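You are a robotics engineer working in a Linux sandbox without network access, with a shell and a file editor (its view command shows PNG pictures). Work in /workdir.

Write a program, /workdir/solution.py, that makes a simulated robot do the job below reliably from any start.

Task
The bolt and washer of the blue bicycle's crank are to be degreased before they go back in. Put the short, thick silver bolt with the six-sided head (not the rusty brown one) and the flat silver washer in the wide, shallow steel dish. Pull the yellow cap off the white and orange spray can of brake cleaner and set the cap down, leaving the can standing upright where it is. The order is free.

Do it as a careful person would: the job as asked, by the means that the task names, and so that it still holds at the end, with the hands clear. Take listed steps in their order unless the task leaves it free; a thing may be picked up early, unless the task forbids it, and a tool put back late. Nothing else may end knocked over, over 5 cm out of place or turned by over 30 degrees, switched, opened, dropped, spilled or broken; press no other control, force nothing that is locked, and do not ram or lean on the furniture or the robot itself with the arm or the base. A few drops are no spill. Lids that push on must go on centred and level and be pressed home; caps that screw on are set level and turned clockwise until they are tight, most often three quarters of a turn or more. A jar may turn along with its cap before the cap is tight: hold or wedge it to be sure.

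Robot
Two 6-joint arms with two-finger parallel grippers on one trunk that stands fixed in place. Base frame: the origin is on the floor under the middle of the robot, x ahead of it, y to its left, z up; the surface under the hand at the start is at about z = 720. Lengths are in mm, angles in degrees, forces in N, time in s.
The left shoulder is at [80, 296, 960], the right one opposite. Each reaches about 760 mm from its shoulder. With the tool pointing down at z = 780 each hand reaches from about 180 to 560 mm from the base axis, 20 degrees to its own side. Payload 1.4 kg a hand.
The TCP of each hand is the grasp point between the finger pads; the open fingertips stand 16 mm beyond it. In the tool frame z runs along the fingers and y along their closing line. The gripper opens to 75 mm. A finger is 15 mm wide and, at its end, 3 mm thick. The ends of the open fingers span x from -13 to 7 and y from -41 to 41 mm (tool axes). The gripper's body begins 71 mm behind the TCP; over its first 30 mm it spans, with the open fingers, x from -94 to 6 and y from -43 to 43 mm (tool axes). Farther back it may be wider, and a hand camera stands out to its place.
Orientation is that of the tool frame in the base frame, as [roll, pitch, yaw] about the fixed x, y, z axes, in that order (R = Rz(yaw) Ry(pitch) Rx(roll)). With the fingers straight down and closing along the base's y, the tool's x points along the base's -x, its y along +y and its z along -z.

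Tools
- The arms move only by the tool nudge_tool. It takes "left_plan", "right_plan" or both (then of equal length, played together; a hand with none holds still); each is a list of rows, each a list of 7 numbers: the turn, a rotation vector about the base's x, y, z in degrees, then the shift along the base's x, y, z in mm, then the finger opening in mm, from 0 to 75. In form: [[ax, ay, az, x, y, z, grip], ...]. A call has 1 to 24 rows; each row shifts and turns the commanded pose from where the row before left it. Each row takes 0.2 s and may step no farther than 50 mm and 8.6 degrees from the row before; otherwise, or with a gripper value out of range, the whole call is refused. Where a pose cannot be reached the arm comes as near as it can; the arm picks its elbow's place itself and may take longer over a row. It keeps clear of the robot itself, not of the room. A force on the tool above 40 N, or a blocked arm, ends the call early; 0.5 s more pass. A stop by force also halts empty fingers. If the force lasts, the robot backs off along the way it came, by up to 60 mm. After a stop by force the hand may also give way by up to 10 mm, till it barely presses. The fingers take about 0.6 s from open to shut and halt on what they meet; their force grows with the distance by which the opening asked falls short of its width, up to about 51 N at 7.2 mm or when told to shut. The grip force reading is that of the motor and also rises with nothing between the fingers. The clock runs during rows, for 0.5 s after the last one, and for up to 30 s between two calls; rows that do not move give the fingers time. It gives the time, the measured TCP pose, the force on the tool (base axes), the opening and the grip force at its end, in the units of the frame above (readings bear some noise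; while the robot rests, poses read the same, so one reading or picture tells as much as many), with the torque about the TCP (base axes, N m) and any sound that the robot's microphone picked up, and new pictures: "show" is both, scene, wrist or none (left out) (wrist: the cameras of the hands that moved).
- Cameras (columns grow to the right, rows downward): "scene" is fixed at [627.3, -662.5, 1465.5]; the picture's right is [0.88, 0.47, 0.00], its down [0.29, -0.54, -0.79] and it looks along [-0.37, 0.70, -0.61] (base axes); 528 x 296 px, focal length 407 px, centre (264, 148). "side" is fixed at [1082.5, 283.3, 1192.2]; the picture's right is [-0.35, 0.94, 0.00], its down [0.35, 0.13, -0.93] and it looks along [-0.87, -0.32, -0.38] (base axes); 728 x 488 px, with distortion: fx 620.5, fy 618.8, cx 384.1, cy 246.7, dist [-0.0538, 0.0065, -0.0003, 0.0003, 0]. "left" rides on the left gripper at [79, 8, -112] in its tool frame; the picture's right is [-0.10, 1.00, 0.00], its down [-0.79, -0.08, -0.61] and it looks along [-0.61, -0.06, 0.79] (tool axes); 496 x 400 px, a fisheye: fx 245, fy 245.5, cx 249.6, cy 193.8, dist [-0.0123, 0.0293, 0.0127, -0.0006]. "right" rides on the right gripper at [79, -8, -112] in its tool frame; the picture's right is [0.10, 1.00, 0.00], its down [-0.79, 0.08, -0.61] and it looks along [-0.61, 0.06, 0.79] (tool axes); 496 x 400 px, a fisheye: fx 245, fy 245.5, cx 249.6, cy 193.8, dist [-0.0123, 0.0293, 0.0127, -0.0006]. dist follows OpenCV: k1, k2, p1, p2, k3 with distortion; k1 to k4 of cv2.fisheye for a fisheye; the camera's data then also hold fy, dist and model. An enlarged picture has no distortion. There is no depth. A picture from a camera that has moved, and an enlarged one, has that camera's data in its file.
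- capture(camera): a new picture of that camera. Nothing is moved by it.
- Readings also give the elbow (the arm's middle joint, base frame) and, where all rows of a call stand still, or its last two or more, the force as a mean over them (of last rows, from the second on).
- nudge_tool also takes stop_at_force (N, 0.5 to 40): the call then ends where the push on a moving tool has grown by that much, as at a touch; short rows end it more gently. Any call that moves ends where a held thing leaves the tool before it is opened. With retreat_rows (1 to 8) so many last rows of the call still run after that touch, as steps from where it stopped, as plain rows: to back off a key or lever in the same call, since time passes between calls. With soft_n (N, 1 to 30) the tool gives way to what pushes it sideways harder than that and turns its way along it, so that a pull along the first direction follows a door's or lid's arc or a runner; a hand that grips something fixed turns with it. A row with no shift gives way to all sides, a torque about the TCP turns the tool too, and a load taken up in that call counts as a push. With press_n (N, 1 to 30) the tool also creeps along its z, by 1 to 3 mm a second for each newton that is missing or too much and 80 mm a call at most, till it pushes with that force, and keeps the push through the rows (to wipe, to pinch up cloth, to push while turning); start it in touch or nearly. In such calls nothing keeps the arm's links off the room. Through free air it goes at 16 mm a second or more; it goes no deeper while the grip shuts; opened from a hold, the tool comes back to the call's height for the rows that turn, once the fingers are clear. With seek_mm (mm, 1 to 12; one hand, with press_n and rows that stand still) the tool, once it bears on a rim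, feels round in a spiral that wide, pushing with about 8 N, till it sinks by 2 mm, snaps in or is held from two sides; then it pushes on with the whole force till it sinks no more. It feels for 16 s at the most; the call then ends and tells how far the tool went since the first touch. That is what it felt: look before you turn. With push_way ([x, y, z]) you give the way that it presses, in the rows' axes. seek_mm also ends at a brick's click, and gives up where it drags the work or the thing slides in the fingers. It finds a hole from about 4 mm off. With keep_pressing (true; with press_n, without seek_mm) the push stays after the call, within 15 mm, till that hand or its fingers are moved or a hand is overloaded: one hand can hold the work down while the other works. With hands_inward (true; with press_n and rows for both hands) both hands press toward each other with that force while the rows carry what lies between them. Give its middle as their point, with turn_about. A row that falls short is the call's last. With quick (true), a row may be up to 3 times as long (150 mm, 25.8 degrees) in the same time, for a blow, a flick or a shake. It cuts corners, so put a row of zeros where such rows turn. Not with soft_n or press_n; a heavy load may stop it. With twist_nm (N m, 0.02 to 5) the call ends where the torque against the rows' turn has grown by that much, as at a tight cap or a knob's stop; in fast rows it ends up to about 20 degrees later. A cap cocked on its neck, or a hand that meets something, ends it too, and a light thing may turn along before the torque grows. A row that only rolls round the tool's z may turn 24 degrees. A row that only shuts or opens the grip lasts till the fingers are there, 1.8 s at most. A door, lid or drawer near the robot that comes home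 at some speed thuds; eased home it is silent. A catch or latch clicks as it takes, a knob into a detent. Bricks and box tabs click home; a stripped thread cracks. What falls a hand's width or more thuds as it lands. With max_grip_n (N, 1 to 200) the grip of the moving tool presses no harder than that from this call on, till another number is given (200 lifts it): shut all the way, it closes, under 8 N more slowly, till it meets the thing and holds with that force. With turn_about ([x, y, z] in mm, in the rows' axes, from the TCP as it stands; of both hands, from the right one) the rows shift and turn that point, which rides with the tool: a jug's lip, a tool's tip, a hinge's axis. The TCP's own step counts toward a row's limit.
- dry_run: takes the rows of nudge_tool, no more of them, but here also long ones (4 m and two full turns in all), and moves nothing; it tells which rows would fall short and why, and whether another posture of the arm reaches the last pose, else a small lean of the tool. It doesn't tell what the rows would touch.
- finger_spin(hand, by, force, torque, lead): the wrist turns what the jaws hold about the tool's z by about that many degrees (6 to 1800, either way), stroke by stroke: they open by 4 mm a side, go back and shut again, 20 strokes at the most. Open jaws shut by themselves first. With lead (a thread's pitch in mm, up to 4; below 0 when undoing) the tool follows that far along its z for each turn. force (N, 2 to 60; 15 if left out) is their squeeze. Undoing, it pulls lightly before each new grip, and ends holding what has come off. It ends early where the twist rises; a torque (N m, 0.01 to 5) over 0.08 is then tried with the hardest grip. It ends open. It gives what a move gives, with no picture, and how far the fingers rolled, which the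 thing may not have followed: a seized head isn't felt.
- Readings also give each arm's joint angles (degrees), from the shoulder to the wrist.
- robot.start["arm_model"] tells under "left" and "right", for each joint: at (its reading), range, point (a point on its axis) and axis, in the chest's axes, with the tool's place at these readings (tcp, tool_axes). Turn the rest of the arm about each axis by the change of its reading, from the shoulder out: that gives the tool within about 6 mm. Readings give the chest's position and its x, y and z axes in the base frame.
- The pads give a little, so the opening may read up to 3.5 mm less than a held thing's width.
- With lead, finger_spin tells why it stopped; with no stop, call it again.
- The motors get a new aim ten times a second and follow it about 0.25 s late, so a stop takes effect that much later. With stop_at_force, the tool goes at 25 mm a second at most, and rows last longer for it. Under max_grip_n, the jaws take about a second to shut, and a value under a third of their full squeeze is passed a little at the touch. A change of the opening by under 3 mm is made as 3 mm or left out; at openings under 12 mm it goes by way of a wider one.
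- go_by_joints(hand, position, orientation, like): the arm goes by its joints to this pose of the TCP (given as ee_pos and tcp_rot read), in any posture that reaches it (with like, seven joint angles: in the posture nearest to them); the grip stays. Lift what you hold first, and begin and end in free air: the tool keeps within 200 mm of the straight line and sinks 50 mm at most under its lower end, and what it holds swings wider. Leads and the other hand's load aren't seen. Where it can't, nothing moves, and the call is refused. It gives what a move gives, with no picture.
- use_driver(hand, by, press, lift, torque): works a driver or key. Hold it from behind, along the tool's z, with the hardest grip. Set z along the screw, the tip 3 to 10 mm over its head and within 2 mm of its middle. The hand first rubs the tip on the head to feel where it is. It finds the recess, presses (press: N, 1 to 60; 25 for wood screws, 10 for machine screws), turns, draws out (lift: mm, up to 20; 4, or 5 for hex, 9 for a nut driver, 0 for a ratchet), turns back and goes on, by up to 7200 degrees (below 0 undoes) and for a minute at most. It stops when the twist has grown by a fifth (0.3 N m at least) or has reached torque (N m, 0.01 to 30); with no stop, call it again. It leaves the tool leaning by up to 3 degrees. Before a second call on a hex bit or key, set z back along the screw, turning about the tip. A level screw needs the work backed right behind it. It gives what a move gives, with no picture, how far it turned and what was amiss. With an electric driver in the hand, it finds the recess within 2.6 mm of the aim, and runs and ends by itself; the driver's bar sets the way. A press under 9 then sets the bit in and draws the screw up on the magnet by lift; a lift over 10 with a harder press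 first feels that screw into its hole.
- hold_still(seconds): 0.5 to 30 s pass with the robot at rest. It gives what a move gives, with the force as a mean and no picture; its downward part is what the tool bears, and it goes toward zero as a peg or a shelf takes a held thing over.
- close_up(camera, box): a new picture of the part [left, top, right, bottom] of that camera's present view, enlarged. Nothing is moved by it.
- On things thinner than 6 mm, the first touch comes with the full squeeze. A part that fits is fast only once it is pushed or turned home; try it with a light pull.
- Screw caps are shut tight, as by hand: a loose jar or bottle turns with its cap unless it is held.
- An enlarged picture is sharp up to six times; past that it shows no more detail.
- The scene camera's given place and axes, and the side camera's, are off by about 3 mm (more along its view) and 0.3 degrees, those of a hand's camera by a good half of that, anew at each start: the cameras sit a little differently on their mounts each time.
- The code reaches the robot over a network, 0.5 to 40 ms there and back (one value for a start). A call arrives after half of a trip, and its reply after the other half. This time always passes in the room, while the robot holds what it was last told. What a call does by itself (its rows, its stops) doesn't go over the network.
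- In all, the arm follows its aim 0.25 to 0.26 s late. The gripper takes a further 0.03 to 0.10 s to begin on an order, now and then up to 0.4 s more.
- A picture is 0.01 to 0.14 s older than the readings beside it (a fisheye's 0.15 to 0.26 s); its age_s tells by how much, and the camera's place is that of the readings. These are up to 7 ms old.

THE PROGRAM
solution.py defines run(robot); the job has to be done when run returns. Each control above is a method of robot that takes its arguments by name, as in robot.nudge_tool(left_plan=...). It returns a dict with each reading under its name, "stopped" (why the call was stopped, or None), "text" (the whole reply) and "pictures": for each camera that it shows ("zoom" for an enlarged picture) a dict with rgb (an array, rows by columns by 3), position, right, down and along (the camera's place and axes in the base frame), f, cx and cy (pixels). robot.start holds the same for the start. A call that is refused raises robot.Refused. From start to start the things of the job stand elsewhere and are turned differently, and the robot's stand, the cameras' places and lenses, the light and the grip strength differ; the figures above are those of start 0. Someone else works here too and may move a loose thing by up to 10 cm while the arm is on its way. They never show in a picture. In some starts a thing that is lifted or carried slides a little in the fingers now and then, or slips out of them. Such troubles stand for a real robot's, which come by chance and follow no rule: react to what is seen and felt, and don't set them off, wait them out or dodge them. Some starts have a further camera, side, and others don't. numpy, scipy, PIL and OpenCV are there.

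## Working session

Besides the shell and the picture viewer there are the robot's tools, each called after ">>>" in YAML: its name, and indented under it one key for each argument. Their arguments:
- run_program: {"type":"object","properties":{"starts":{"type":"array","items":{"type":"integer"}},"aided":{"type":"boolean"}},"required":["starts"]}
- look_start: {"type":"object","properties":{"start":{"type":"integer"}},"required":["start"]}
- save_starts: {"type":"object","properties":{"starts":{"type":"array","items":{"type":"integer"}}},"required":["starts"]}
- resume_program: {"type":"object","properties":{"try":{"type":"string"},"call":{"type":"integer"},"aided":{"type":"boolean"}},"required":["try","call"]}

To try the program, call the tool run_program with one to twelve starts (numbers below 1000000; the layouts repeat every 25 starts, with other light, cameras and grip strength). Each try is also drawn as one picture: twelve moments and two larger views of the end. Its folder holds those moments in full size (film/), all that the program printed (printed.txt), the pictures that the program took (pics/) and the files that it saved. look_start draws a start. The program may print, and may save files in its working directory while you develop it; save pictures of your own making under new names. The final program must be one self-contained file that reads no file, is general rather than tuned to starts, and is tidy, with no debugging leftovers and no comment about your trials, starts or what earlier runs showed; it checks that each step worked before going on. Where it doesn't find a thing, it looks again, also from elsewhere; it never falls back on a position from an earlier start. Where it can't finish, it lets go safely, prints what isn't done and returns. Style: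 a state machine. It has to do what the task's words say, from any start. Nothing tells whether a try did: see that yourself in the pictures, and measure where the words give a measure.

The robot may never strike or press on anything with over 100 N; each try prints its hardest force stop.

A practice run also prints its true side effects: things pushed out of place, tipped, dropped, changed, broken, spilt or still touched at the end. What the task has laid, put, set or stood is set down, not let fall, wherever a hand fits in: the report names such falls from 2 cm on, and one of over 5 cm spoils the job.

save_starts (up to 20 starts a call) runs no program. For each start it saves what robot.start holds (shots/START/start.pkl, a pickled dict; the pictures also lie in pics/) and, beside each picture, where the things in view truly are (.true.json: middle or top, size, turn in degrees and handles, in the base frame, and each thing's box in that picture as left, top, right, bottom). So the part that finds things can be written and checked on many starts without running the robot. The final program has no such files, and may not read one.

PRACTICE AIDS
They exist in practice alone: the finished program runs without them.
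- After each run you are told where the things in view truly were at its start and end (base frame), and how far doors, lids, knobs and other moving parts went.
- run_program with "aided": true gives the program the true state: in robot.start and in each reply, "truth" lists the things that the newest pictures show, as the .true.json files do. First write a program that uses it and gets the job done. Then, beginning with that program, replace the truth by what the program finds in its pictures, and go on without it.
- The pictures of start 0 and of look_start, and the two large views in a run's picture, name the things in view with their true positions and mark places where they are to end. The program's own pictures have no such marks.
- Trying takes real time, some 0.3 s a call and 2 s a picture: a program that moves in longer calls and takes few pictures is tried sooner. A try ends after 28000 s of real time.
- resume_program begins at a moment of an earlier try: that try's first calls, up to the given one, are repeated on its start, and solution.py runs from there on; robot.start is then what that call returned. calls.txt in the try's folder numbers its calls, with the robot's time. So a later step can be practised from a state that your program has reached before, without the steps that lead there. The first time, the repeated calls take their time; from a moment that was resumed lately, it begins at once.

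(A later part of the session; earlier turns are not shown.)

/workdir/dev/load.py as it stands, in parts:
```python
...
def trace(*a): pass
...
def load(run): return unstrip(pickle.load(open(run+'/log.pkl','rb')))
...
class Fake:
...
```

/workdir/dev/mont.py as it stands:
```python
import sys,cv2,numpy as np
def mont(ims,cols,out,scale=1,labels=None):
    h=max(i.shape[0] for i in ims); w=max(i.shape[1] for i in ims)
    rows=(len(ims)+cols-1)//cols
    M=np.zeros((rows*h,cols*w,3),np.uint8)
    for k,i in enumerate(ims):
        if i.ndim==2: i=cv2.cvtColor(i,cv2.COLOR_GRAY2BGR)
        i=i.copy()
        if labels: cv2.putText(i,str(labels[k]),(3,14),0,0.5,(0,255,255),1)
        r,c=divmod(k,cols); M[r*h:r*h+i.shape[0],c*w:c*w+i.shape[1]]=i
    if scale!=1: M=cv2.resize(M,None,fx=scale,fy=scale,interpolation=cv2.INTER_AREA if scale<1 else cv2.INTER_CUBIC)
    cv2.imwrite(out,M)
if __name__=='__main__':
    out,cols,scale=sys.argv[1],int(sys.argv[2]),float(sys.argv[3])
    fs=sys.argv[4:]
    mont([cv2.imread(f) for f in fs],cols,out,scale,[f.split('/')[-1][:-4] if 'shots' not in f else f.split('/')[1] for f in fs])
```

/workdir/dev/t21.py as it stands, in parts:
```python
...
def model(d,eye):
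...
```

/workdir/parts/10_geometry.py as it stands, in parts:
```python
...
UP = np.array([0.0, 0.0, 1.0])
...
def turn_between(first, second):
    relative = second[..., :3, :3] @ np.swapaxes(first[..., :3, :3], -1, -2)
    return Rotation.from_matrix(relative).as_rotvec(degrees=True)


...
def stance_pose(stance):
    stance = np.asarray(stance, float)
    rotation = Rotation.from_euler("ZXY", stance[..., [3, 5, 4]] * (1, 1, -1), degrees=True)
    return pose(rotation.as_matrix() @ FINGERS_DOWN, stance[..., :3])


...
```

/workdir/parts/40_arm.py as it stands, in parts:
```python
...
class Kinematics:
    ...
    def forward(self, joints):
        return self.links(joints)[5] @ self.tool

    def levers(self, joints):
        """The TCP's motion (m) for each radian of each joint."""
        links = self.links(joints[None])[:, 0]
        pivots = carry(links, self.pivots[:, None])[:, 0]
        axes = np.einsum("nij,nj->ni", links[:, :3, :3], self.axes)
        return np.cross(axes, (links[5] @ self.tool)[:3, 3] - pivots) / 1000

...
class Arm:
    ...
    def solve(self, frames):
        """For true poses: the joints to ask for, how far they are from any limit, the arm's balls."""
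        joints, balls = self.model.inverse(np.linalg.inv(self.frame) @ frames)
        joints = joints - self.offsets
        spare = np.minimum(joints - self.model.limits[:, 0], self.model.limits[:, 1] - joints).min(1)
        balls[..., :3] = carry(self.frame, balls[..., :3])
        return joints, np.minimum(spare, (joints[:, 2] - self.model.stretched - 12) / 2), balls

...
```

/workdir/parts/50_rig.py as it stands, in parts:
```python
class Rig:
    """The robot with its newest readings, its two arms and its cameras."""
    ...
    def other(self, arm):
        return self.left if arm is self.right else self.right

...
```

```bash
cd /workdir && cat runs/025_start7/printed.txt; awk '{n=substr($1,2)+0} n>=300 && n<=420' runs/025_start7/trace.txt | grep -v "track\|creep" | cut -c1-220
```

```text
approach: the bolt is not where it was
pull_cap: a move was stopped: stopped in row 3 (left hand): the arm was blocked; the commanded pose is now the measured one
pull_cap: a move was stopped: stopped in row 3 (right hand): the arm was blocked; the commanded pose is now the measured one
grip_cap: the can is not where it was
grip_cap: the can is not where it was
grip_cap: the left hand missed the can
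grip_cap: the right hand missed the can
grip_cap: the can is not where it was
Not done: the cap is not off the can and set down
calls 1135, robot time 953, real 1471, cpu 324
[300 300]    nudge left 4 [643.3  46.  830. ] F [-7.3  1.7  2.6] w 74.80 g 0.00 
[301 301]    nudge left 3 [645.2  41.  825.6] F [-10.8   2.4   4. ] w 74.80 g 0.00 
[302 302]    nudge left 2 [646.6  36.8 825. ] F [-6.5  0.9  2.2] w 74.80 g 0.00 
[303 303]    nudge left 2 [648.   34.1 824.7] F [-6.7  2.1  1.8] w 74.80 g 0.00 
[304 304]    nudge left 2 [648.4  31.7 823.6] F [-6.6  1.9  2.8] w 74.80 g 0.00 
[305 305]    nudge left 2 [649.   29.  822.6] F [-6.8  2.5  1.5] w 74.80 g 0.00 
[306 305] locate left True [654.25  36.28 821.49] [ 0.97  2.56 -0.13] [-0.05 -0.03  0.29]
[306 305] aim left True <[668.4 -14.7 808. ] fit 0.75> [ 2. -1.  0.]
[307 306]    nudge left 3 [650.2  21.1 823.5] F [-7.5  2.5  2.5] w 74.80 g 0.00 
[308 307]    nudge left 3 [652.5  14.  823.9] F [-7.8  2.5  2.9] w 74.80 g 0.10 
[309 308]    nudge left 3 [653.5   5.8 823.1] F [-6.9  3.4  1.8] w 74.80 g 0.00 
[310 309]    nudge left 3 [656.3   0.3 822.6] F [-8.4  2.8  1.7] w 74.80 g 0.00 
[311 310]    nudge left 2 [657.3  -4.1 823.6] F [-7.4  2.9  1.3] w 74.80 g 0.10 
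[312 311]    nudge left 2 [658.6  -5.9 824.6] F [-8.   2.8  2.2] w 74.80 g 0.10 
[313 312]    nudge left 2 [659.1  -9.2 822.8] F [-7.7  2.4  2.5] w 74.80 g 0.00 
[314 313]    nudge left 2 [659.4 -11.2 823.7] F [-6.4  2.5  2.6] w 74.80 g 0.00 
[315 314]    nudge left 3 [659.9 -11.1 823.6] F [-2.8  1.6  2.6] w 64.90 g 51.80 
[315 314] STATE grip_cap
[315 314] route right 18 0 [[592.0, -142.0, 953.0, 63.0, 45.0, -0.0], [645.0, -86.0, 895.0, 72.0, 85.0, 0.0]]
[316 317]    nudge right 9 [657.4 -86.8 893.6] F [-4.9  0.8  2.2] w 75.00 g 0.20 
[317 317] locate right False [645.1  -84.48 900.21] [ 0. -0.  0.] [ 0. -0.  0.]
[317 317] aim right False <[668.4  -2.7 808. ] fit 0.68> [ 0. 12.  0.]
[318 318]    nudge right 4 [658.  -83.3 884.8] F [-6.8 -1.8  1. ] w 75.00 g 0.00 
[319 320]    nudge right 3 [658.1 -74.2 882.3] F [-6.5 -1.3  2.4] w 75.00 g 0.10 
[320 321]    nudge right 3 [661.4 -66.9 882.1] F [-6.5 -1.3  1.8] w 75.00 g 0.00 
[321 322]    nudge right 3 [662.7 -61.8 881.1] F [-6.4 -1.6  1.4] w 75.00 g 0.00 
[322 323]    nudge right 2 [663.4 -57.5 880.4] F [-7.5 -2.5  2.1] w 75.00 g 0.00 
[323 324]    nudge right 2 [664.5 -55.6 880.7] F [-5.8 -0.7  2.1] w 75.00 g 0.10 
[324 325]    nudge right 2 [664.9 -53.  880.4] F [-6.1 -1.8  1.5] w 75.00 g 0.10 
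[325 326]    nudge right 2 [666.  -51.7 880.3] F [-6.1 -1.5  0.9] w 75.00 g 0.10 
[326 326] locate right False [653.69 -49.4  886.99] [ 0. -0.  0.] [ 0. -0. -0.]
[326 326] aim right False <[665.4 -10.7 802. ] fit 0.73> [-3.  4. -6.]
[327 327]    nudge right 3 [668.3 -43.3 876.9] F [-7.2 -1.7  1.3] w 75.00 g 0.00 
[328 328]    nudge right 3 [669.9 -36.1 876.3] F [-6.9 -1.9  1.1] w 75.00 g 0.00 
[329 329]    nudge right 2 [672.1 -32.  874.7] F [-7.1 -2.2  1.3] w 75.00 g 0.00 
[330 330]    nudge right 2 [671.6 -29.1 874.1] F [-6.9 -1.3  2. ] w 75.00 g 0.10 
[331 331]    nudge right 2 [673.9 -26.7 873.9] F [-7.3 -2.   1.3] w 75.00 g 0.10 
[332 332]    nudge right 2 [673.7 -23.9 874.7] F [-7.1 -1.4  1.4] w 75.00 g 0.10 
[333 333]    nudge right 2 [674.9 -23.4 874.8] F [-7.  -2.   1.7] w 75.00 g 0.10 
[334 334]    nudge right 3 [675.1 -22.4 875.6] F [-6.8 -2.6  2.6] w 64.80 g 51.80 
[334 334] STATE pull_cap
[335 336]    nudge left 5 [660.5 -10.1 822.2] F [ 3.5 -0.2  2.9] w 64.90 g 52.20 
[336 337]    nudge right 5 [675.3 -22.7 876.9] F [ 1.  -1.2 -3.5] w 64.80 g 52.10 
[337 338]    nudge left 3 [659.8 -10.5 821.4] F [-5.9  2.   6.7] w 64.90 g 52.30 
[338 339]    nudge right 3 [675.7 -22.7 877.5] F [ 2.7  0.1 -4.8] w 64.80 g 51.80 
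[339 340]    nudge left 3 [660.3  -9.2 820.7] F [-5.7  0.5  7.6] w 64.90 g 51.90 
[340 342]    nudge right 3 [676.1 -22.7 877.9] F [ 0.   0.6 -6.5] w 64.80 g 52.20 
[341 343]    nudge left 3 [660.1  -9.8 820. ] F [-2.   2.   9.1] w 64.90 g 51.90 
[342 344]    nudge right 3 [675.8 -22.6 878.2] F [ 3.7  0.5 -8.3] w 64.80 g 51.60 
[343 345]    nudge left 3 [659.7  -9.8 819.4] F [ 3.6 -0.6  9.3] w 64.90 g 51.50 
[344 346]    nudge right 3 [676.2 -22.6 878.6] F [-0.1 -1.  -8.3] w 64.80 g 51.60 
[345 348]    nudge left 3 [660.8 -10.2 823.9] F [ 1.2 -1.  -0.1] w 64.90 g 51.60 stopped in row 3 (left hand): the arm was blocked; the commanded pose is now the measured one
[345 348] TROUBLE a move was stopped: stopped in row 3 (left hand): the arm was blocked; the commanded pose is now the measured one
[345 348] STATE recover
[346 349]    nudge right 4 [675.6 -23.6 876.1] F [-2.5 -0.6  0.3] w 64.80 g 52.30 
[347 350]    nudge left 2 [660.9 -10.1 823.9] F [1.4 0.  1.2] w 64.90 g 51.90 
[348 351]    nudge left 3 [659.9  -9.5 821.2] F [-2.3 -0.3  0.4] w 75.00 g 0.00 
[349 354]    nudge left 10 [637.6  51.2 820.5] F [ 5.5 -1.2 -3.2] w 75.00 g 0.10 
[350 355]    nudge right 2 [675.1 -23.4 876.2] F [ 0.5  0.3 -0.7] w 64.80 g 51.70 
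[351 356]    nudge right 3 [675.1 -23.2 876.8] F [ 0.1 -1.4  0.2] w 74.60 g 0.10 
[352 358]    nudge right 10 [655.4 -82.5 885.8] F [ 6.9  0.9 -1.9] w 74.60 g 0.10 
[353 358] locate right False [643.03 -80.22 892.42] [ 0. -0.  0.] [-0.  0.  0.]
[354 358] route right 18 0 [[643.0, -80.0, 892.0, 72.0, 85.0, 1.0], [290.0, -400.0, 985.0, -0.0, 5.0, -0.0]]
[355 360]    nudge right 6 [ 577.5 -150.8  906.3] F [ 4.6  0.9 -1.3] w 74.60 g 0.00 
[356 360] locate right True [ 569.93 -145.45  914.84] [0.61 0.96 0.99] [ 0.06  0.04 -0.31]
[358 365]    nudge right 19 [ 292.5 -401.7  988.1] F [-3.3  2.4 -2.9] w 74.60 g 0.20 
[359 365] locate left True [641.16  55.12 819.37] [-1.87 -3.69 -0.85] [-0.07  0.1  -0.22]
[360 365] route left 18 500 [[641.0, 55.0, 819.0, -72.0, 78.0, -2.0], [641.0, 55.0, 844.0, -72.0, 78.0, -2.0], [290.0, 400.0, 985.0, 0.0, 5.0, 0.0]]
[361 368]    nudge left 6 [589.9  92.9 851.9] F [ 6.3 -1.4 -3.4] w 75.00 g 0.10 
[362 368] locate left True [595.17  95.27 851.13] [ 1.02 -0.44  0.17] [-0.05 -0.23 -0.13]
[364 370]    nudge left 6 [518.8 165.2 883.4] F [ 1.6 -0.3 -1.3] w 75.00 g 0.00 
[365 370] locate left True [523.64 167.6  883.36] [-1.07  0.24  0.39] [ 0.12 -0.11  0.06]
[367 372]    nudge left 6 [446.9 238.3 913.3] F [ 3.5 -0.8  0.8] w 75.00 g 0.10 
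[368 372] locate left True [452.2  241.35 913.43] [0.43 0.64 0.07] [-0.01  0.01 -0.13]
[370 375]    nudge left 12 [283.5 394.  981.2] F [-0.8  0.5 -0.9] w 75.00 g 0.20 
[370 375] STATE survey
[370 375] route left 18 0 [[289.0, 398.0, 980.0, 1.0, 4.0, -0.0], [450.0, 220.0, 965.0, -10.0, 30.0, 0.0]]
[371 378]    nudge left 12 [441.7 219.4 960.3] F [-6.   2.8 -2.2] w 75.00 g 0.00 
[372 378] locate left True [445.21 225.5  960.3 ] [0.01 3.02 0.59] [-0.14  0.03  0.14]
[378 378] route right 18 0 [[291.0, -397.0, 987.0, 1.0, 6.0, 0.0], [450.0, -220.0, 965.0, 10.0, 30.0, -0.0]]
[379 382]    nudge right 12 [ 449.2 -230.5  963.1] F [-1.1 -1.1 -0.6] w 74.60 g 0.10 
[380 382] locate right True [ 448.81 -223.43  967.38] [ 1.1  -3.05  0.24] [0.02 0.09 0.16]
[384 382] route left 18 0 [[445.0, 225.0, 961.0, -10.0, 29.0, -1.0], [330.0, 150.0, 965.0, -20.0, 15.0, 0.0]]
[385 385]    nudge left 7 [327.2 144.8 958. ] F [ 1.9 -0.6 -0.4] w 75.00 g 0.00 
[386 385] locate left True [331.68 149.77 956.35] [ 1.72 -1.2  -0.72] [-0.06 -0.09  0.02]
[394 385] route right 18 0 [[449.0, -223.0, 967.0, 11.0, 30.0, -0.0], [330.0, -150.0, 965.0, 20.0, 15.0, -0.0]]
[395 388]    nudge right 8 [ 334.6 -159.7  966.3] F [3.8 0.4 1.1] w 74.60 g 0.20 
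[396 388] locate right True [ 335.25 -147.78  967.74] [2.05 0.61 0.72] [ 0.22 -0.24  0.19]
[405 388] route left 18 0 [[332.0, 150.0, 956.0, -19.0, 14.0, -0.0], [300.0, 300.0, 965.0, 0.0, 10.0, 0.0]]
[406 391]    nudge left 8 [296.6 294.6 960. ] F [ 1.8 -1.8 -0.1] w 75.00 g 0.00 
[407 391] locate left True [301.25 298.7  959.91] [-0.65 -1.02  0.85] [ 0.03 -0.08 -0.17]
[409 391] locate left True [301.28 298.75 959.95] [0.02 0.05 0.05] [-0.01  0.02 -0.01]
[415 391] route right 18 0 [[335.0, -148.0, 968.0, 21.0, 16.0, 0.0], [300.0, -300.0, 965.0, -0.0, 10.0, -0.0]]
[416 395]    nudge right 8 [ 301.3 -305.   967.2] F [3.4 1.2 1.4] w 74.60 g 0.10 
[417 395] locate right True [ 304.12 -296.69  967.16] [-0.33  1.68 -0.43] [-0.29 -0.11  0.22]
```

```bash
cd /workdir && ls runs/025_start7 && sed -n 335,347p runs/025_start7/calls.txt | cut -c1-400; grep -h "pulled" runs/0{1,2}*/trace.txt | awk '{print $4}' | sort -n | uniq -c; grep -l "blocked" runs/*/printed.txt; cat dev/load.py; cat dev/kin.py
```

```text
calls.txt
film
film.png
log.pkl
pics
printed.txt
solution.py
trace.txt
335 335.6 s nudge_tool
336 337.1 s nudge_tool
337 338.3 s nudge_tool
338 339.4 s nudge_tool
339 340.5 s nudge_tool
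340 341.6 s nudge_tool
341 342.7 s nudge_tool
342 343.9 s nudge_tool
343 345.0 s nudge_tool
344 346.1 s nudge_tool
345 347.7 s nudge_tool
346 349.0 s nudge_tool
347 349.9 s nudge_tool
      3 3.00
      3 4.50
      2 6.00
      5 7.50
      9 9.00
      5 10.50
      2 12.00
runs/025_start30/printed.txt
runs/025_start7/printed.txt
import glob,pickle,json,time,sys
def trace(*a): pass
for f in sorted(glob.glob('/workdir/parts/*.py')): exec(compile(open(f).read(),f,'exec'))
exec(open('/workdir/dev/mont.py').read().split("if __name__")[0])
np.set_printoptions(suppress=True,linewidth=200,precision=2)
def unstrip(o):
    if isinstance(o,tuple) and len(o)==2 and isinstance(o[0],str) and o[0]=='View':
        v=View.__new__(View); v.__dict__.update(o[1]); return v
    if isinstance(o,dict): return {k:unstrip(v) for k,v in o.items()}
    if isinstance(o,list): return [unstrip(v) for v in o]
    return o
def load(run): return unstrip(pickle.load(open(run+'/log.pkl','rb')))
def truth(n):
    th={}
    for f in glob.glob(f'/workdir/shots/{n%25}/pics/*.true.json'):
        for t in json.load(open(f))['things']: th[t['name']]=np.array(t['centre'])
    return th
class Fake:
    def __init__(s,n): s.start=pickle.load(open(f'/workdir/shots/{n}/start.pkl','rb'))
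# ideal-kinematics test of the planning: kin.py first last [shuffle seed]
exec(open('dev/load.py').read())
import io,contextlib
TR=[]
def trace(*a): TR.append(' '.join(str(x) for x in a))
def keep(*a,**k): pass
class Ideal:
    class Refused(Exception): pass
    def __init__(s,n,world):
        s.start=Fake(n).start; s.world=world; s.held={}; s.job=None; s.worst=(99,''); s.lee=(99,''); s.rows=0; s.high=0
        s.cmd={a:pose(Rotation.from_euler('xyz',s.start[a+'_tcp_rot'],degrees=True).as_matrix(),s.start[a+'_ee_pos']) for a in('left','right')}
        s.w={'left':75.,'right':75.}; s.act=dict(s.cmd)
    def nudge_tool(s,**k):
        out={'stopped':None,'text':''}
        for a in('left','right'):
            rows=k.get(a+'_plan')
            if not rows: continue
            arm=getattr(s.job.rig,a); assert len(rows)<=24; frames=[]
            for r in rows:
                r=np.array(r); assert np.linalg.norm(r[:3])<8.6 and np.linalg.norm(r[3:6])<50; s.rows+=1
                s.cmd[a]=moved(s.cmd[a],r[:6]); p=s.cmd[a].copy()
                pts=carry(p,np.vstack([hand_balls(s.w[a])[len(HAND_BALLS):,:3],arm.load[:,:3]]))
                fl=TABLE+(DISH_FLOOR if apart(p[:3,3],s.world['dish'])<63 else 0)
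                p[2,3]+=max(0,fl-pts[:,2].min()); s.act[a]=p; frames.append(p)
                if r[6]>0:
                    s.w[a]=r[6]
                    if a in s.held:
                        n,off=s.held.pop(a)
                        if n!='can':
                            q=carry(p,off[None])[0]; s.world[n]=np.r_[q[:2],fl+LOOSE[n].lies[0][0]]
                elif a not in s.held:
                    n=min(s.world,key=lambda n:np.linalg.norm(s.world[n]-p[:3,3])+99*(n=='dish'))
                    s.w[a]={'washer':18,'bolt':13,'can':65,'cap':65}[n]; s.held[a]=(n,carry(np.linalg.inv(p),s.world[n][None])[0])
            g,l=s.job.room.clearance(arm,np.array([pose_stance(f) for f in frames]),s.w[a],'can' if s.job.now in('hold_can','grip_cap','pull_cap','lift_cap') else s.job.task if s.job.now in ('pinch','set_down','approach') else None)
            s.worst=min(s.worst,(round(g.min(),1),s.job.now+' '+a)); s.lee=min(s.lee,(round(l.min(),1),s.job.now+' '+a))
            if len(arm.load) and s.job.task!='cap': s.high=max(s.high,max(f[2,3] for f in frames)-TABLE)
            out.update({a+'_ee_pos':p[:3,3],a+'_tcp_rot':Rotation.from_matrix(p[:3,:3]).as_euler('xyz',degrees=True),a+'_gripper_width':s.w[a]})
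        return out
class Bare:
    unlike=0
    def highest(s,v,p,r): return np.where((p[...,0]>270+r)&(p[...,0]<560-r),.1,.6)
class T(Job):
    def calibrate(s):
        s.rig.map=Bare(); s.rig.look=lambda arm:type('V',(),{'located':True,'place':(arm.pose@arm.mount)[:3,3]}); s.rig.left.sightings=[1]; return s.survey
    def survey(s):
        for a in s.rig.arms: s.go(a,own(a,LOOKOUTS[0]))
        for n in s.missing(): s.things[n]=Found(s.rig.robot.world[n].copy(),AX.get(n,UP),1.)
        return s.choose
    def watch(s,arm): return type('V',(),{'place':(arm.pose@arm.mount)[:3,3]})
    def sight(s,v,r=0):
        s.things[s.task]=Found(s.rig.robot.world[s.task].copy(),AX.get(s.task,UP),1.); return s.things[s.task]
    def check_cap(s):
        s.go_above(s.arm,(*s.arm.stance[:4],15,0),back=60); s.done.add('cap'); return s.choose
def follow(views,shape,place,reach,rise=0): return Found(place,UP,1.),1
_tr=trace
def trace(*a):
    if a[0]=='STATE': J.now=a[1]
    _tr(*a)
if __name__=='__main__':
  for n in range(int(sys.argv[1]),int(sys.argv[2])):
    t=truth(n); AX={}
    W={'can':np.r_[t['brake cleaner can'][:2],808],'dish':np.r_[t['parts dish'][:2],762],'washer':np.r_[t['22 mm washer'][:2],721],'bolt':np.r_[t['crank bolt'][:2],735]}
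    note=''
    if len(sys.argv)>3:
        rng=np.random.default_rng(int(sys.argv[3])*100+n); k=sys.argv[4] if len(sys.argv)>4 else rng.choice(list(W))
        while True:
            a=rng.uniform(0,6.28); q=W[k]+rng.uniform(50,100)*np.array([np.cos(a),np.sin(a),0])
            if all(apart(q,W[o])>Room.RADII[k]+Room.RADII[o]+15 for o in W if o!=k) and q[0]>230+Room.RADII[k]: break
        W[k]=q; note='%s->%s'%(k,q[:2].round())
        if k=='bolt': a=rng.uniform(0,6.28); AX['bolt']=np.array([.93*np.cos(a),.93*np.sin(a),.36]); q[2]=729.3
    W['cap']=W['can']+(0,0,65)
    R=Ideal(n,W); J=R.job=T(R); TR.clear(); t0=time.time(); b=io.StringIO()
    with contextlib.redirect_stdout(b): J.run()
    print(n,note,'done',len(J.done),'tries',list(J.tries.values()),'gap',R.worst,'lee',R.lee,'high %.0f rows %d %.0fs'%(R.high,R.rows,time.time()-t0),'|'.join(b.getvalue().splitlines()[:3]),flush=True)
    open('/tmp/kin_%d.txt'%n,'w').write('\n'.join(l for l in TR if not l.startswith('creep')))
```

```bash
cd /workdir; awk '{n=substr($1,2)+0} n>=420 && n<=620' runs/025_start7/trace.txt | grep -v "track\|creep\|route\|locate" | cut -c1-200 | tail -90
```

```text
[460 433]    nudge left 2 [649.9  30.2 889.6] F [-6.   2.   2.4] w 75.00 g 0.10 
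[461 434]    nudge left 2 [650.8  27.9 888.6] F [-6.6  2.9  2.9] w 75.00 g 0.00 
[462 435]    nudge left 2 [651.   24.6 889.8] F [-6.7  2.3  1.2] w 75.00 g 0.10 
[463 435] aim left False <[665.4 -12.7 802. ] fit 0.73> [-2.  1. -6.]
[464 437]    nudge left 3 [651.8  16.5 884.8] F [-6.3  1.6  1.9] w 75.00 g 0.10 
[465 438]    nudge left 3 [654.6   9.3 885.5] F [-4.9  1.   0.7] w 75.00 g 0.10 
[466 439]    nudge left 3 [656.    3.3 883.4] F [-6.1  3.2  1.7] w 75.00 g 0.00 
[467 440]    nudge left 2 [656.8  -0.3 883.5] F [-7.1  2.2  2.1] w 75.00 g 0.10 
[468 441]    nudge left 2 [657.5  -2.6 883.9] F [-7.6  2.1  1. ] w 75.00 g 0.10 
[469 442]    nudge left 2 [658.2  -4.9 883.9] F [-7.2  2.5  1.4] w 75.00 g 0.00 
[470 443]    nudge left 2 [659.   -7.5 883. ] F [-6.9  3.3  0.8] w 75.00 g 0.00 
[471 444]    nudge left 3 [659.3  -7.6 883. ] F [-6.9  2.5  2. ] w 63.90 g 52.40 
[471 444] STATE pull_cap
[472 445]    nudge right 4 [672.6 -25.6 813.5] F [4.9 1.3 3.8] w 65.10 g 52.10 
[473 447]    nudge left 5 [660.2  -6.2 884.4] F [-0.2  0.3 -3.3] w 63.90 g 51.40 
[474 448]    nudge right 3 [672.3 -25.  813. ] F [ 1.3 -0.1  4.5] w 65.10 g 51.50 
[475 449]    nudge left 3 [660.2  -6.8 885.1] F [-1.  1. -4.] w 63.90 g 51.70 
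[476 450]    nudge right 3 [671.7 -24.7 812.6] F [0.8 0.1 5.7] w 65.10 g 51.60 
[477 451]    nudge left 3 [660.6  -6.4 886. ] F [ 2.1 -0.1 -6.4] w 63.90 g 51.90 
[478 452]    nudge right 3 [672.  -25.4 812. ] F [-4.2 -1.9  8.3] w 65.10 g 52.00 
[479 454]    nudge left 3 [661.2  -5.1 886.9] F [12.1 -3.1 -8.5] w 63.90 g 52.10 
[480 455]    nudge right 3 [671.7 -25.6 811.5] F [-2.2 -1.1 11.2] w 65.10 g 52.20 
[481 456]    nudge left 3 [661.   -6.1 887. ] F [ 3.5 -1.  -9.1] w 63.90 g 52.10 
[482 457]    nudge right 3 [672.8 -24.8 814.5] F [4.3 1.1 0.6] w 65.10 g 51.30 stopped in row 3 (right hand): the arm was blocked; the commanded pose is now the measured one heard: pop
[482 457] TROUBLE a move was stopped: stopped in row 3 (right hand): the arm was blocked; the commanded pose is now the measured one
[482 457] STATE recover
[483 459]    nudge left 4 [670.1  -9.3 940.2] F [-1.1  0.2  0.3] w 63.90 g 52.10 
[484 460]    nudge right 2 [672.9 -24.8 814.5] F [ 2.5  0.  -0.2] w 65.10 g 52.30 
[485 461]    nudge right 3 [671.1 -25.3 811. ] F [ 0.1  0.1 -1.1] w 75.00 g 0.10 
[486 463]    nudge right 10 [648.8 -86.4 813.4] F [12.3  2.5 -5.2] w 75.00 g 0.00 
[487 464]    nudge left 2 [670.1  -9.3 940.4] F [ 0.4 -0.4 -0.6] w 63.90 g 51.60 
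[488 466]    nudge left 3 [670.2  -9.2 940.4] F [ 2.1  0.1 -0.7] w 75.00 g 0.10  heard: thud
[489 468]    nudge left 8 [670.5  -9.1 976.5] F [-0.8  1.2 -2.5] w 75.00 g 0.00 
[492 473]    nudge left 24 [315.7 362.1 985.3] F [-0.2 -1.7 -0.3] w 75.00 g 0.10 
[493 474]    nudge left 3 [285.8 392.9 987.9] F [-2.3 -1.4 -1.7] w 75.00 g 0.10 
[498 477]    nudge right 6 [ 569.5 -154.9  841.3] F [ 3.1  1.9 -1.7] w 75.00 g 0.10 
[501 479]    nudge right 6 [ 491.5 -226.1  881.1] F [ 2.8  0.7 -0.1] w 75.00 g 0.00 
[504 485]    nudge right 14 [ 286.4 -402.1  980.8] F [-3.8  3.1 -2.6] w 75.00 g 0.00 
[504 485] STATE survey
[505 488]    nudge left 12 [443.8 217.5 968.6] F [-3.9  1.2 -0.2] w 75.00 g 0.20 
[513 492]    nudge right 12 [ 443.6 -231.8  956.3] F [-3.8 -1.1 -0.8] w 75.00 g 0.10 
[520 494]    nudge left 8 [330.5 144.  967.2] F [ 4.4 -1.8  1.2] w 75.00 g 0.00 
[529 497]    nudge right 7 [ 331.4 -160.9  959.5] F [3.4 0.7 0.1] w 75.00 g 0.00 
[543 501]    nudge left 8 [297.  293.4 967.2] F [ 3.7 -0.2  2.2] w 75.00 g 0.00 
[554 505]    nudge right 8 [ 297.9 -307.7  961.2] F [ 3.  -0.3 -0.1] w 75.00 g 0.10 
[562 505] STATE choose
[562 505] STATE plan_cap
[562 505] option left 237.94 [664.    -4.24 822.   -72.    79.     0.  ] [662.8  -24.14 889.42  64.    75.     0.  ]
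[562 505] option right 236.69 [664.   -25.16 822.    72.    79.     0.  ] [662.8   -5.26 889.42 -64.    75.     0.  ]
[562 505] STATE approach_can
[563 510]    nudge left 18 [599.5 108.4 955.4] F [-6.5  0.8 -1.5] w 75.00 g 0.20 
[566 515]    nudge right 18 [ 606.3 -130.2  943. ] F [-3.4 -0.2 -0.6] w 75.00 g 0.00 
[568 515] STATE hold_can
[569 518]    nudge left 8 [639.9  51.9 838.3] F [-4.2  1.1  1.5] w 75.00 g 0.00 
[570 518] aim left True <[668.4 -16.7 808. ] fit 0.51> [ 1. -3.  0.]
[571 519]    nudge left 4 [643.7  47.5 830.8] F [-4.6  1.1  2.9] w 75.00 g 0.00 
[572 520]    nudge left 3 [644.6  39.9 826.1] F [-5.6  2.4  2.2] w 75.00 g 0.10 
[573 521]    nudge left 2 [647.   36.3 824.9] F [-6.   2.8  3.4] w 75.00 g 0.10 
[574 522]    nudge left 2 [647.9  33.2 824.7] F [-5.8  1.2  2.9] w 75.00 g 0.00 
[575 523]    nudge left 2 [650.   31.1 824.6] F [-1.4  0.6  1.6] w 75.00 g 0.00 
[576 524]    nudge left 2 [648.7  28.5 822.7] F [-5.1  2.   2.7] w 75.00 g 0.10 
[577 525]    nudge left 2 [648.8  26.3 822.3] F [-6.7  2.2  3. ] w 75.00 g 0.10 
[578 525] aim left True <[667.4 -13.7 808. ] fit 0.67> [0. 0. 0.]
[579 526]    nudge left 3 [651.6  18.1 825.2] F [-6.2  1.4  2.3] w 75.00 g 0.00 
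[580 527]    nudge left 3 [653.1  10.2 824.2] F [-6.8  1.8  1.8] w 75.00 g 0.00 
[581 529]    nudge left 3 [655.4   3.3 822.9] F [ 1.1 -0.3 -0.6] w 75.00 g 0.00 
[582 530]    nudge left 2 [656.2  -1.9 824.5] F [-8.2  2.5  1.8] w 75.00 g 0.10 
[583 530]    nudge left 2 [657.6  -4.1 823.6] F [-6.9  2.3  2.1] w 75.00 g 0.00 
[584 531]    nudge left 2 [658.8  -6.5 824.2] F [-13.5   2.6   4.4] w 75.00 g 0.10 
[585 532]    nudge left 2 [659.1  -9.1 823.5] F [-7.2  1.8  2.8] w 75.00 g 0.10 
[586 533]    nudge left 2 [658.8 -10.5 822.9] F [-6.6  3.1  3.2] w 75.00 g 0.00 
[587 535]    nudge left 3 [659.  -10.4 822.7] F [-6.2  3.   1.7] w 64.90 g 51.80 
[587 535] STATE grip_cap
[588 536]    nudge right 6 [643.8 -83.9 893.6] F [0.7 0.  1.2] w 75.00 g 0.10 
[589 536] aim right False <[666.4 -14.7 802. ] fit 0.34> [-1. -1. -6.]
[589 536] TROUBLE the can is not where it was
[589 536] STATE recover
[590 538]    nudge right 4 [643.8 -84.  893.4] F [-0.3  0.5  2.1] w 75.00 g 0.10 
[591 540]    nudge left 3 [659.4  -9.7 823.4] F [ 1.5 -0.2  0.5] w 64.90 g 52.00 
[592 541]    nudge left 3 [659.2  -9.8 823. ] F [ 5.  -1.  -0.6] w 75.00 g 0.00 
[593 543]    nudge left 10 [637.2  49.8 828.7] F [10.5 -2.3 -4.2] w 75.00 g 0.00 
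[594 544]    nudge right 2 [643.1 -83.9 891.4] F [ 2.8  1.3 -0.7] w 75.00 g 0.10 
[597 548]    nudge right 6 [ 560.5 -155.9  902.8] F [ 4.2  1.7 -1.5] w 75.00 g 0.00 
[600 553]    nudge right 18 [ 288.8 -401.9  981.8] F [-1.3  1.  -2. ] w 75.00 g 0.00 
[603 555]    nudge left 6 [588.2 130.  863.3] F [ 4.2 -1.  -1.3] w 75.00 g 0.10 
[606 557]    nudge left 6 [514.  196.7 894.5] F [ 4.2 -1.3 -0.7] w 75.00 g 0.00 
[609 560]    nudge left 6 [437.7 263.4 924. ] F [ 1.7 -0.6 -0.2] w 75.00 g 0.00 
[612 563]    nudge left 11 [283.8 393.  987.7] F [-2.  -1.3 -2.3] w 75.00 g 0.10 
[612 563] STATE survey
[613 566]    nudge left 12 [444.  218.2 968.2] F [-4.5  1.  -1. ] w 75.00 g 0.00 
```

```bash
cd /workdir && cat > /tmp/blk.py <<'EOF'
exec(open('dev/load.py').read())
import re
class R:
    def __init__(s,n): s.start=Fake(n).start
for run in sorted(glob.glob('runs/0[12]*')):
    try: L=open(run+'/trace.txt').read().splitlines()
    except: continue
    n=int(run.split('start')[1])%25
    rig=Rig(R(n))
    opts=[]
    for i,l in enumerate(L):
        m=re.search(r'option (left|right) (\S+) \[(.*?)\] \[(.*?)\]',l)
        if m: opts.append((float(m[2]),m[1],np.array(m[3].split(),float),np.array(m[4].split(),float)))
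        if 'STATE plan_cap' in l: opts=[]
        if 'STATE pull_cap' in l and opts:
            _,side,hold,pull=max(opts,key=lambda o:o[0])
            k=0
            for l2 in L[i+1:]:
                if 'nudge' in l2: k+=1; last=l2
                else: end=l2; break
            force=3+1.5*((k-1)//2)
            res=[]
            for arm,st,f in ((getattr(rig,side),hold,-(force+1)),(rig.other(getattr(rig,side)),pull,force)):
                j=arm.solve(stance_pose(st[None]))[0][0]
                d=np.degrees(arm.model.levers(j)@(f*UP)/arm.STIFFNESS)
                a,b=arm.model.forward(np.array([j,j+d]))
                res.append('%s d%.0f ang%.1f maxj %.1f'%((b-a)[:3,3].round(),np.linalg.norm((b-a)[:3,3]),np.linalg.norm(turn_between(a,b)),abs(d).max()))
            print(run[5:],side,force,'HOLD',res[0],'PULL',res[1],'BLOCKED' if 'blocked' in last else '', last.split()[3])
EOF
python3 /tmp/blk.py
```

```text
015_start0 right 9.0 HOLD [-30. -25. -69.] d79 ang15.1 maxj 9.0 PULL [ 12. -15.  37.] d41 ang7.8 maxj 4.9  left
015_start12 right 7.5 HOLD [-22. -13. -65.] d70 ang11.8 maxj 5.3 PULL [  9. -10.  58.] d59 ang10.0 maxj 4.2  left
015_start3 right 6.0 HOLD [-19. -14. -46.] d51 ang9.9 maxj 5.6 PULL [  9. -11.  29.] d32 ang5.7 maxj 3.2  left
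015_start7 right 3.0 HOLD [-12.  -5. -35.] d37 ang6.1 maxj 3.1 PULL [ 4. -2. 27.] d27 ang4.6 maxj 2.4  left
016_start10 left 9.0 HOLD [-30.  24. -71.] d81 ang15.1 maxj 8.6 PULL [12. 14. 40.] d44 ang7.9 maxj 4.9  right
016_start19 left 10.5 HOLD [-41.  27. -77.] d91 ang17.9 maxj 11.3 PULL [ 8. 18. 47.] d51 ang8.7 maxj 5.9  right
016_start2 left 7.5 HOLD [-24.  21. -56.] d64 ang12.7 maxj 7.8 PULL [11. 13. 29.] d33 ang6.6 maxj 4.0  right
016_start23 left 10.5 HOLD [-37.  29. -77.] d91 ang17.6 maxj 10.8 PULL [12. 17. 44.] d48 ang9.0 maxj 5.8  right
016_start5 right 4.5 HOLD [-14.  -6. -47.] d49 ang8.0 maxj 3.7 PULL [ 7. -3. 46.] d47 ang7.7 maxj 4.2  left
016_start8 left 9.0 HOLD [-30.  18. -58.] d68 ang14.2 maxj 8.7 PULL [10. 17. 43.] d48 ang8.5 maxj 4.8  right
019_start1 right 7.5 HOLD [-20.  -9. -41.] d47 ang10.3 maxj 5.3 PULL [ 10. -15.  52.] d55 ang9.5 maxj 3.9  left
019_start19 left 9.0 HOLD [-32.  21. -65.] d75 ang15.0 maxj 9.2 PULL [ 9. 16. 41.] d45 ang7.9 maxj 5.0  right
019_start21 left 12.0 HOLD [-35.  25. -79.] d90 ang17.4 maxj 9.1 PULL [19. 21. 62.] d68 ang12.3 maxj 5.9  right
019_start21 left 4.5 HOLD [-13.  10. -35.] d38 ang7.4 maxj 3.9 PULL [ 8.  8. 22.] d25 ang4.6 maxj 2.2  right
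019_start23 left 10.5 HOLD [-35.  27. -74.] d86 ang16.9 maxj 10.0 PULL [14. 18. 45.] d50 ang9.5 maxj 5.6  right
019_start5 right 3.0 HOLD [-10.  -4. -34.] d36 ang5.8 maxj 2.7 PULL [ 5. -2. 31.] d31 ang5.1 maxj 2.8  left
019_start9 left 10.5 HOLD [-37.  24. -66.] d79 ang16.9 maxj 11.1 PULL [10. 20. 47.] d52 ang9.4 maxj 5.7  right
022_start1 right 9.0 HOLD [-24. -11. -48.] d55 ang12.1 maxj 6.3 PULL [ 11. -18.  62.] d66 ang11.4 maxj 4.7  left
022_start16 right 9.0 HOLD [-29. -19. -66.] d75 ang14.1 maxj 7.6 PULL [ 12. -15.  46.] d50 ang8.7 maxj 4.7  left
022_start19 left 10.5 HOLD [-38.  25. -74.] d87 ang17.2 maxj 10.6 PULL [10. 18. 48.] d53 ang9.3 maxj 5.8  right
022_start21 left 9.0 HOLD [-31.  21. -66.] d76 ang14.7 maxj 8.5 PULL [10. 15. 43.] d47 ang8.2 maxj 4.9  right
022_start5 left 6.0 HOLD [-27.  12. -71.] d77 ang12.2 maxj 6.8 PULL [ 5.  2. 49.] d49 ang8.3 maxj 3.9  right
022_start5 left 3.0 HOLD [-14.   6. -41.] d44 ang7.0 maxj 3.9 PULL [ 3.  1. 24.] d25 ang4.2 maxj 2.0  right
022_start9 left 9.0 HOLD [-32.  20. -58.] d69 ang14.7 maxj 9.7 PULL [ 9. 17. 40.] d44 ang8.1 maxj 4.9  right
025_start16 right 7.5 HOLD [-25. -16. -58.] d65 ang12.4 maxj 7.1 PULL [ 10. -13.  39.] d42 ang7.3 maxj 3.9  left
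025_start19 left 12.0 HOLD [-44.  28. -82.] d97 ang19.5 maxj 12.0 PULL [14. 21. 57.] d62 ang11.2 maxj 6.4  right
025_start21 right 4.5 HOLD [-13.  -6. -28.] d31 ang6.9 maxj 3.8 PULL [  9. -11.  29.] d32 ang5.5 maxj 2.4  left
025_start30 right 9.0 HOLD [-32. -12. -84.] d91 ang15.0 maxj 7.5 PULL [ 12.  -6. 106.] d107 ang17.1 maxj 10.1 BLOCKED left
025_start30 left 7.5 HOLD [-36.  15. -88.] d96 ang15.3 maxj 8.8 PULL [ 9.  3. 66.] d67 ang11.4 maxj 6.0 BLOCKED left
025_start30 right 9.0 HOLD [-32. -12. -85.] d91 ang15.1 maxj 7.5 PULL [ 12.  -6. 102.] d103 ang16.6 maxj 9.6  left
025_start5 right 7.5 HOLD [-26. -10. -73.] d78 ang12.8 maxj 6.4 PULL [11. -5. 85.] d85 ang13.8 maxj 8.0  left
025_start7 left 10.5 HOLD [ -45.   18. -105.] d116 ang18.9 maxj 10.2 PULL [12.  5. 99.] d100 ang17.0 maxj 9.4 BLOCKED left
025_start7 right 10.5 HOLD [ -44.  -16. -100.] d111 ang18.4 maxj 9.8 PULL [ 12.  -5. 104.] d105 ang17.6 maxj 9.7 BLOCKED right
```

```bash
cd /workdir && for r in 015_start7 016_start5 019_start5 022_start5 025_start5 025_start21 015_start3 025_start30; do echo "== $r"; awk '/STATE pull_cap/{p=1} p{print} /STATE lift_cap|STATE recover/{if(p){c=3}; p=0} c>0&&/nudge/{print; c--}' runs/$r/trace.txt | grep -v creep | cut -c1-150 | awk '{a[NR]=$0} END{for(i=1;i<=NR;i++) if (a[i] ~ /pop|pulled|blocked/ || a[i+1] ~ /pop/ || a[i+2] ~ /pop/) print a[i]}'; done
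```

```text
== 015_start7
[257 213] STATE pull_cap
[258 214]    nudge right 5 [675.2 -22.5 812. ] F [-9.7 -2.7  5.8] w 64.80 g 52.20  heard: pop
[259 216] pulled 3.00 [2.64 0.36 9.4 ]
== 016_start5
[259 260]    nudge left 5 [690.8 -26.8 869.4] F [ 1.9 -0.2 -2.9] w 64.40 g 52.80 
[260 261]    nudge right 3 [666.  -47.  824.1] F [-11.9  -2.1   6.8] w 65.20 g 53.00 
[261 262]    nudge left 3 [696.  -28.7 899.3] F [-1.2  0.4 -2. ] w 64.40 g 52.70  heard: pop
[261 262] pulled 4.50 [ 7.2  -2.07 30.55]
== 019_start5
[439 501] STATE pull_cap
[440 502]    nudge right 4 [667.3 -47.1 828.4] F [13.1  2.2  1.1] w 65.30 g 53.30 
[441 504]    nudge left 6 [697.3 -30.5 890.3] F [ 7.8 -0.7 -2.6] w 64.60 g 53.10  heard: pop
[441 504] pulled 3.00 [ 3.84 -1.62 21.87]
== 022_start5
[622 599]    nudge right 3 [662.  -53.4 886.2] F [ 1.6  1.4 -4.8] w 64.10 g 52.20 
[623 600]    nudge left 3 [683.4 -31.7 806. ] F [-7.6  3.5  9.6] w 65.30 g 52.70 
[624 601]    nudge right 3 [665.5 -52.2 913.4] F [ 7.2  1.9 -3.1] w 64.10 g 53.00  heard: pop
[624 601] pulled 6.00 [ 4.81  0.73 29.59]
[849 782] pulled 3.00 [ 3.87  6.86 21.59]
== 025_start5
[268 266]    nudge left 3 [686.8 -27.7 873.6] F [ 7.2 -2.8 -7.5] w 64.60 g 53.90 
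[269 267]    nudge right 3 [664.7 -50.3 826. ] F [0.8 0.3 6.7] w 65.20 g 52.80 
[270 268]    nudge left 3 [696.5 -32.  937.8] F [-0.1  0.4 -2. ] w 64.40 g 52.00  heard: pop
[270 268] pulled 7.50 [ 7.97 -3.73 66.15]
== 025_start21
[260 260]    nudge left 4 [489.4 -45.7 894.6] F [-0.7  1.1 -1.7] w 64.20 g 50.30 
[261 261]    nudge right 2 [473.7 -72.2 831.2] F [0.9 0.2 3.6] w 65.00 g 50.40 
[262 263]    nudge left 3 [492.8 -49.7 903.4] F [ 0.3 -0.6 -3.1] w 64.60 g 49.70  heard: pop
[262 263] pulled 4.50 [ 4.22 -3.58 10.53]
== 015_start3
[251 213]    nudge right 4 [482.5  51.1 823.5] F [2.7 1.2 2.9] w 65.10 g 51.20 
[252 214]    nudge left 3 [490.7  75.9 892.6] F [ 0.1  0.6 -4.3] w 64.50 g 51.30 
[253 215]    nudge right 3 [482.6  50.6 823.2] F [2.5 0.6 4.3] w 65.10 g 51.10  heard: pop
[256 218] pulled 6.00 [ 3.84 -7.89 16.94]
== 025_start30
[576 555]    nudge left 3 [686.4 -26.9 871.6] F [-4.9  1.4  0.9] w 64.00 g 52.90 stopped in row 3 (left hand): the arm was blocked; the commanded pose
[576 555] TROUBLE a move was stopped: stopped in row 3 (left hand): the arm was blocked; the commanded pose is now the measured one
[757 807]    nudge left 3 [686.1 -29.  811.1] F [10.7 -3.  -1.7] w 65.10 g 52.90 stopped in row 3 (left hand): the arm was blocked; the commanded pose
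[757 807] TROUBLE a move was stopped: stopped in row 3 (left hand): the arm was blocked; the commanded pose is now the measured one
[890 914]    nudge left 3 [687.3 -26.  872.6] F [ 4.6 -2.  -7.8] w 64.30 g 53.30 
[891 915]    nudge right 3 [666.3 -49.  827. ] F [1.6 0.  8.5] w 65.30 g 52.60 
[892 916]    nudge left 3 [700.1 -31.8 966.7] F [11.3 -3.8 -1.2] w 65.30 g 0.30  heard: pop
[892 916] pulled 9.00 [ 8.22 -5.08 96.6 ]
```

```bash
cd /workdir && ls dev; sed -n 1,40p dev/e10.py; python3 - <<'EOF'
import pickle
s=pickle.load(open('/workdir/shots/7/start.pkl','rb'))
print(s.keys()); print(s['text'][:1500])
EOF
```

```text
base.py
build.sh
e1.py
e10.py
e11.py
e2.py
e3.py
e4.py
e5.py
e6.py
e7.py
e8.py
e9.py
edit.py
harness.py
kin.py
load.py
mont.py
pinchstat.py
reg.py
show.py
show2.py
t1.py
t10.py
t11.py
t12.py
t13.py
t14.py
t15.py
t16.py
t17.py
t18.py
t19.py
t2.py
t20.py
t21.py
t22.py
t23.py
t24.py
t25.py
t26.py
t27.py
t28.py
t29.py
t3.py
t30.py
t31.py
t32.py
t33.py
t34.py
t35.py
t36.py
t37.py
t38.py
t39.py
t4.py
t40.py
t41.py
t42.py
t43.py
t5.py
t6.py
t7.py
t8.py
t9.py
class Exp(Job):
    def missing(self): return [n for n in Job.missing(self) if n!="bolt"]
def MAIN(robot):
    J=Exp(robot); J.calibrate(); J.survey(); J.task="washer"; J.plan_pick(); arm=J.arm
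    rng=np.random.default_rng(int(abs(robot.start["left_ee_pos"][0])*10))
    trials=[(t,o) for t in (22,30,40) for o in (-4,-2,0,2,4,6)]; rng.shuffle(trials)
    heading=J.stance[3]; home=J.things["washer"].place.copy(); out=open("exp.txt","w")
    arm.set_grip(38.0); J.go_above(arm,J.stance); J.watch(arm)
    for tilt,off in trials:
        try:
            th=J.things["washer"]
            J.stance=pinching(th.place-UP,np.array([[heading,tilt,0.]]),2.0)[0]
            if J.room.clearance(arm,J.stance,38.,"washer",alone=True)[1][0]<2: continue
            J.go(arm,shifted(J.stance,up=32)); J.aim(J.rig.look(arm))
            arm.creep(shifted(J.stance,up=14)); J.aim(J.rig.look(arm))
            arm.creep(shifted(J.stance,ahead=off),beyond=8.0)
            before=J.things["washer"].place; way=level_way(J.stance); side=np.cross(UP,way)
            arm.strain(arm.joints,-3*UP); e=arm.stance-J.stance
            v=J.rig.look(arm); J.aim(v); e1=arm.stance-J.stance
            tile=J.rig.hand_tiles(arm,v,around(before,9),4)
            arm.set_grip(0.0); w=arm.width
            e2=arm.stance-J.stance
            keep("bottom",views=tile[:1],found=J.things["washer"],name="washer",w=w,off=off,tilt=tilt,pose=arm.pose)
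            line="tilt %2d off %4.1f at %4.0f: ahead %4.1f side %4.1f z %4.1f | seen ahead %4.1f z %4.1f dtilt %4.1f | shut %4.1f w %4.1f"%(tilt,off,before[0],e[:3]@way,e[:3]@side,e[2],e1[:3]@way,e1[2],e1[4],e2[:3]@way,w)
            if w>10:
                arm.move(shifted(arm.stance,up=10),8.0); arm.play(arm.still(2)); line+=" %4.1f"%arm.width
                back=J.stance.copy(); back[:2]+=np.clip((home-before)[:2],-15,15); arm.move(shifted(back,up=8),8.0)
                arm.creep(back,beyond=3.0); before=before+back[:3]-J.stance[:3]; J.things["washer"]=Found(before,UP,1.)
            arm.let_go(38.0); arm.move(shifted(arm.stance,up=60),10.0)
            print(line,end="",file=out)
            d=J.sight(J.rig.look(arm),55).place-before
            print(" | moved %5.1f %5.1f"%(d@way,d@side),file=out,flush=True)
        except Trouble as t:
            print("\n#",tilt,off,str(t)[:60], "w",arm.width,file=out,flush=True)
            try:
                J.recover(); J.survey(); J.task="washer"; J.tries["washer"]=0; J.room.shunned.clear(); J.plan_pick(); arm=J.arm; heading=J.stance[3]
                J.rest(J.rig.other(arm)); arm.set_grip(38.0); J.go_above(arm,J.stance); J.watch(arm)
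            except Exception as t: print("gave up",t); return
dict_keys(['stopped', 'text', 'time', 'left_ee_pos', 'left_tcp_rot', 'left_ft_force', 'left_moment', 'left_gripper_width', 'left_grasp_force', 'left_joint angles', 'left_elbow', 'right_ee_pos', 'right_tcp_rot', 'right_ft_force', 'right_moment', 'right_gripper_width', 'right_grasp_force', 'right_joint angles', 'right_elbow', 'chest position', 'chest axes', 'pictures', 'arm_model'])
time: 0.0
left_ee_pos: [306.5, 134.8, 993.3]
left_tcp_rot: [179.7, 0.3, 179.9]
left_ft_force: [0.0, 0.1, 0.5]
left_moment: [0.01, -0.03, 0.0]
left_gripper_width: 75.0
left_grasp_force: 0.0
left_joint angles: [29.8, 13.6, 0.0, 86.3, 79.9, 90.4, 29.7]
left_elbow: [131.1, 259.1, 1217.1]
right_ee_pos: [261.1, -466.4, 991.7]
right_tcp_rot: [-179.3, 0.0, 179.8]
right_ft_force: [-0.4, -0.1, 0.1]
right_moment: [-0.04, 0.0, 0.0]
right_gripper_width: 75.0
right_grasp_force: 0.0
right_joint angles: [-33.8, 5.0, 0.0, 96.8, 77.9, 90.6, -33.6]
right_elbow: [94.9, -324.0, 1223.1]
chest position: [0.0, -0.1, 960.1]
chest axes: [[1.0, -0.0002, 0.0], [0.0002, 1.0, 0.0], [0.0, 0.0, 1.0]]
```

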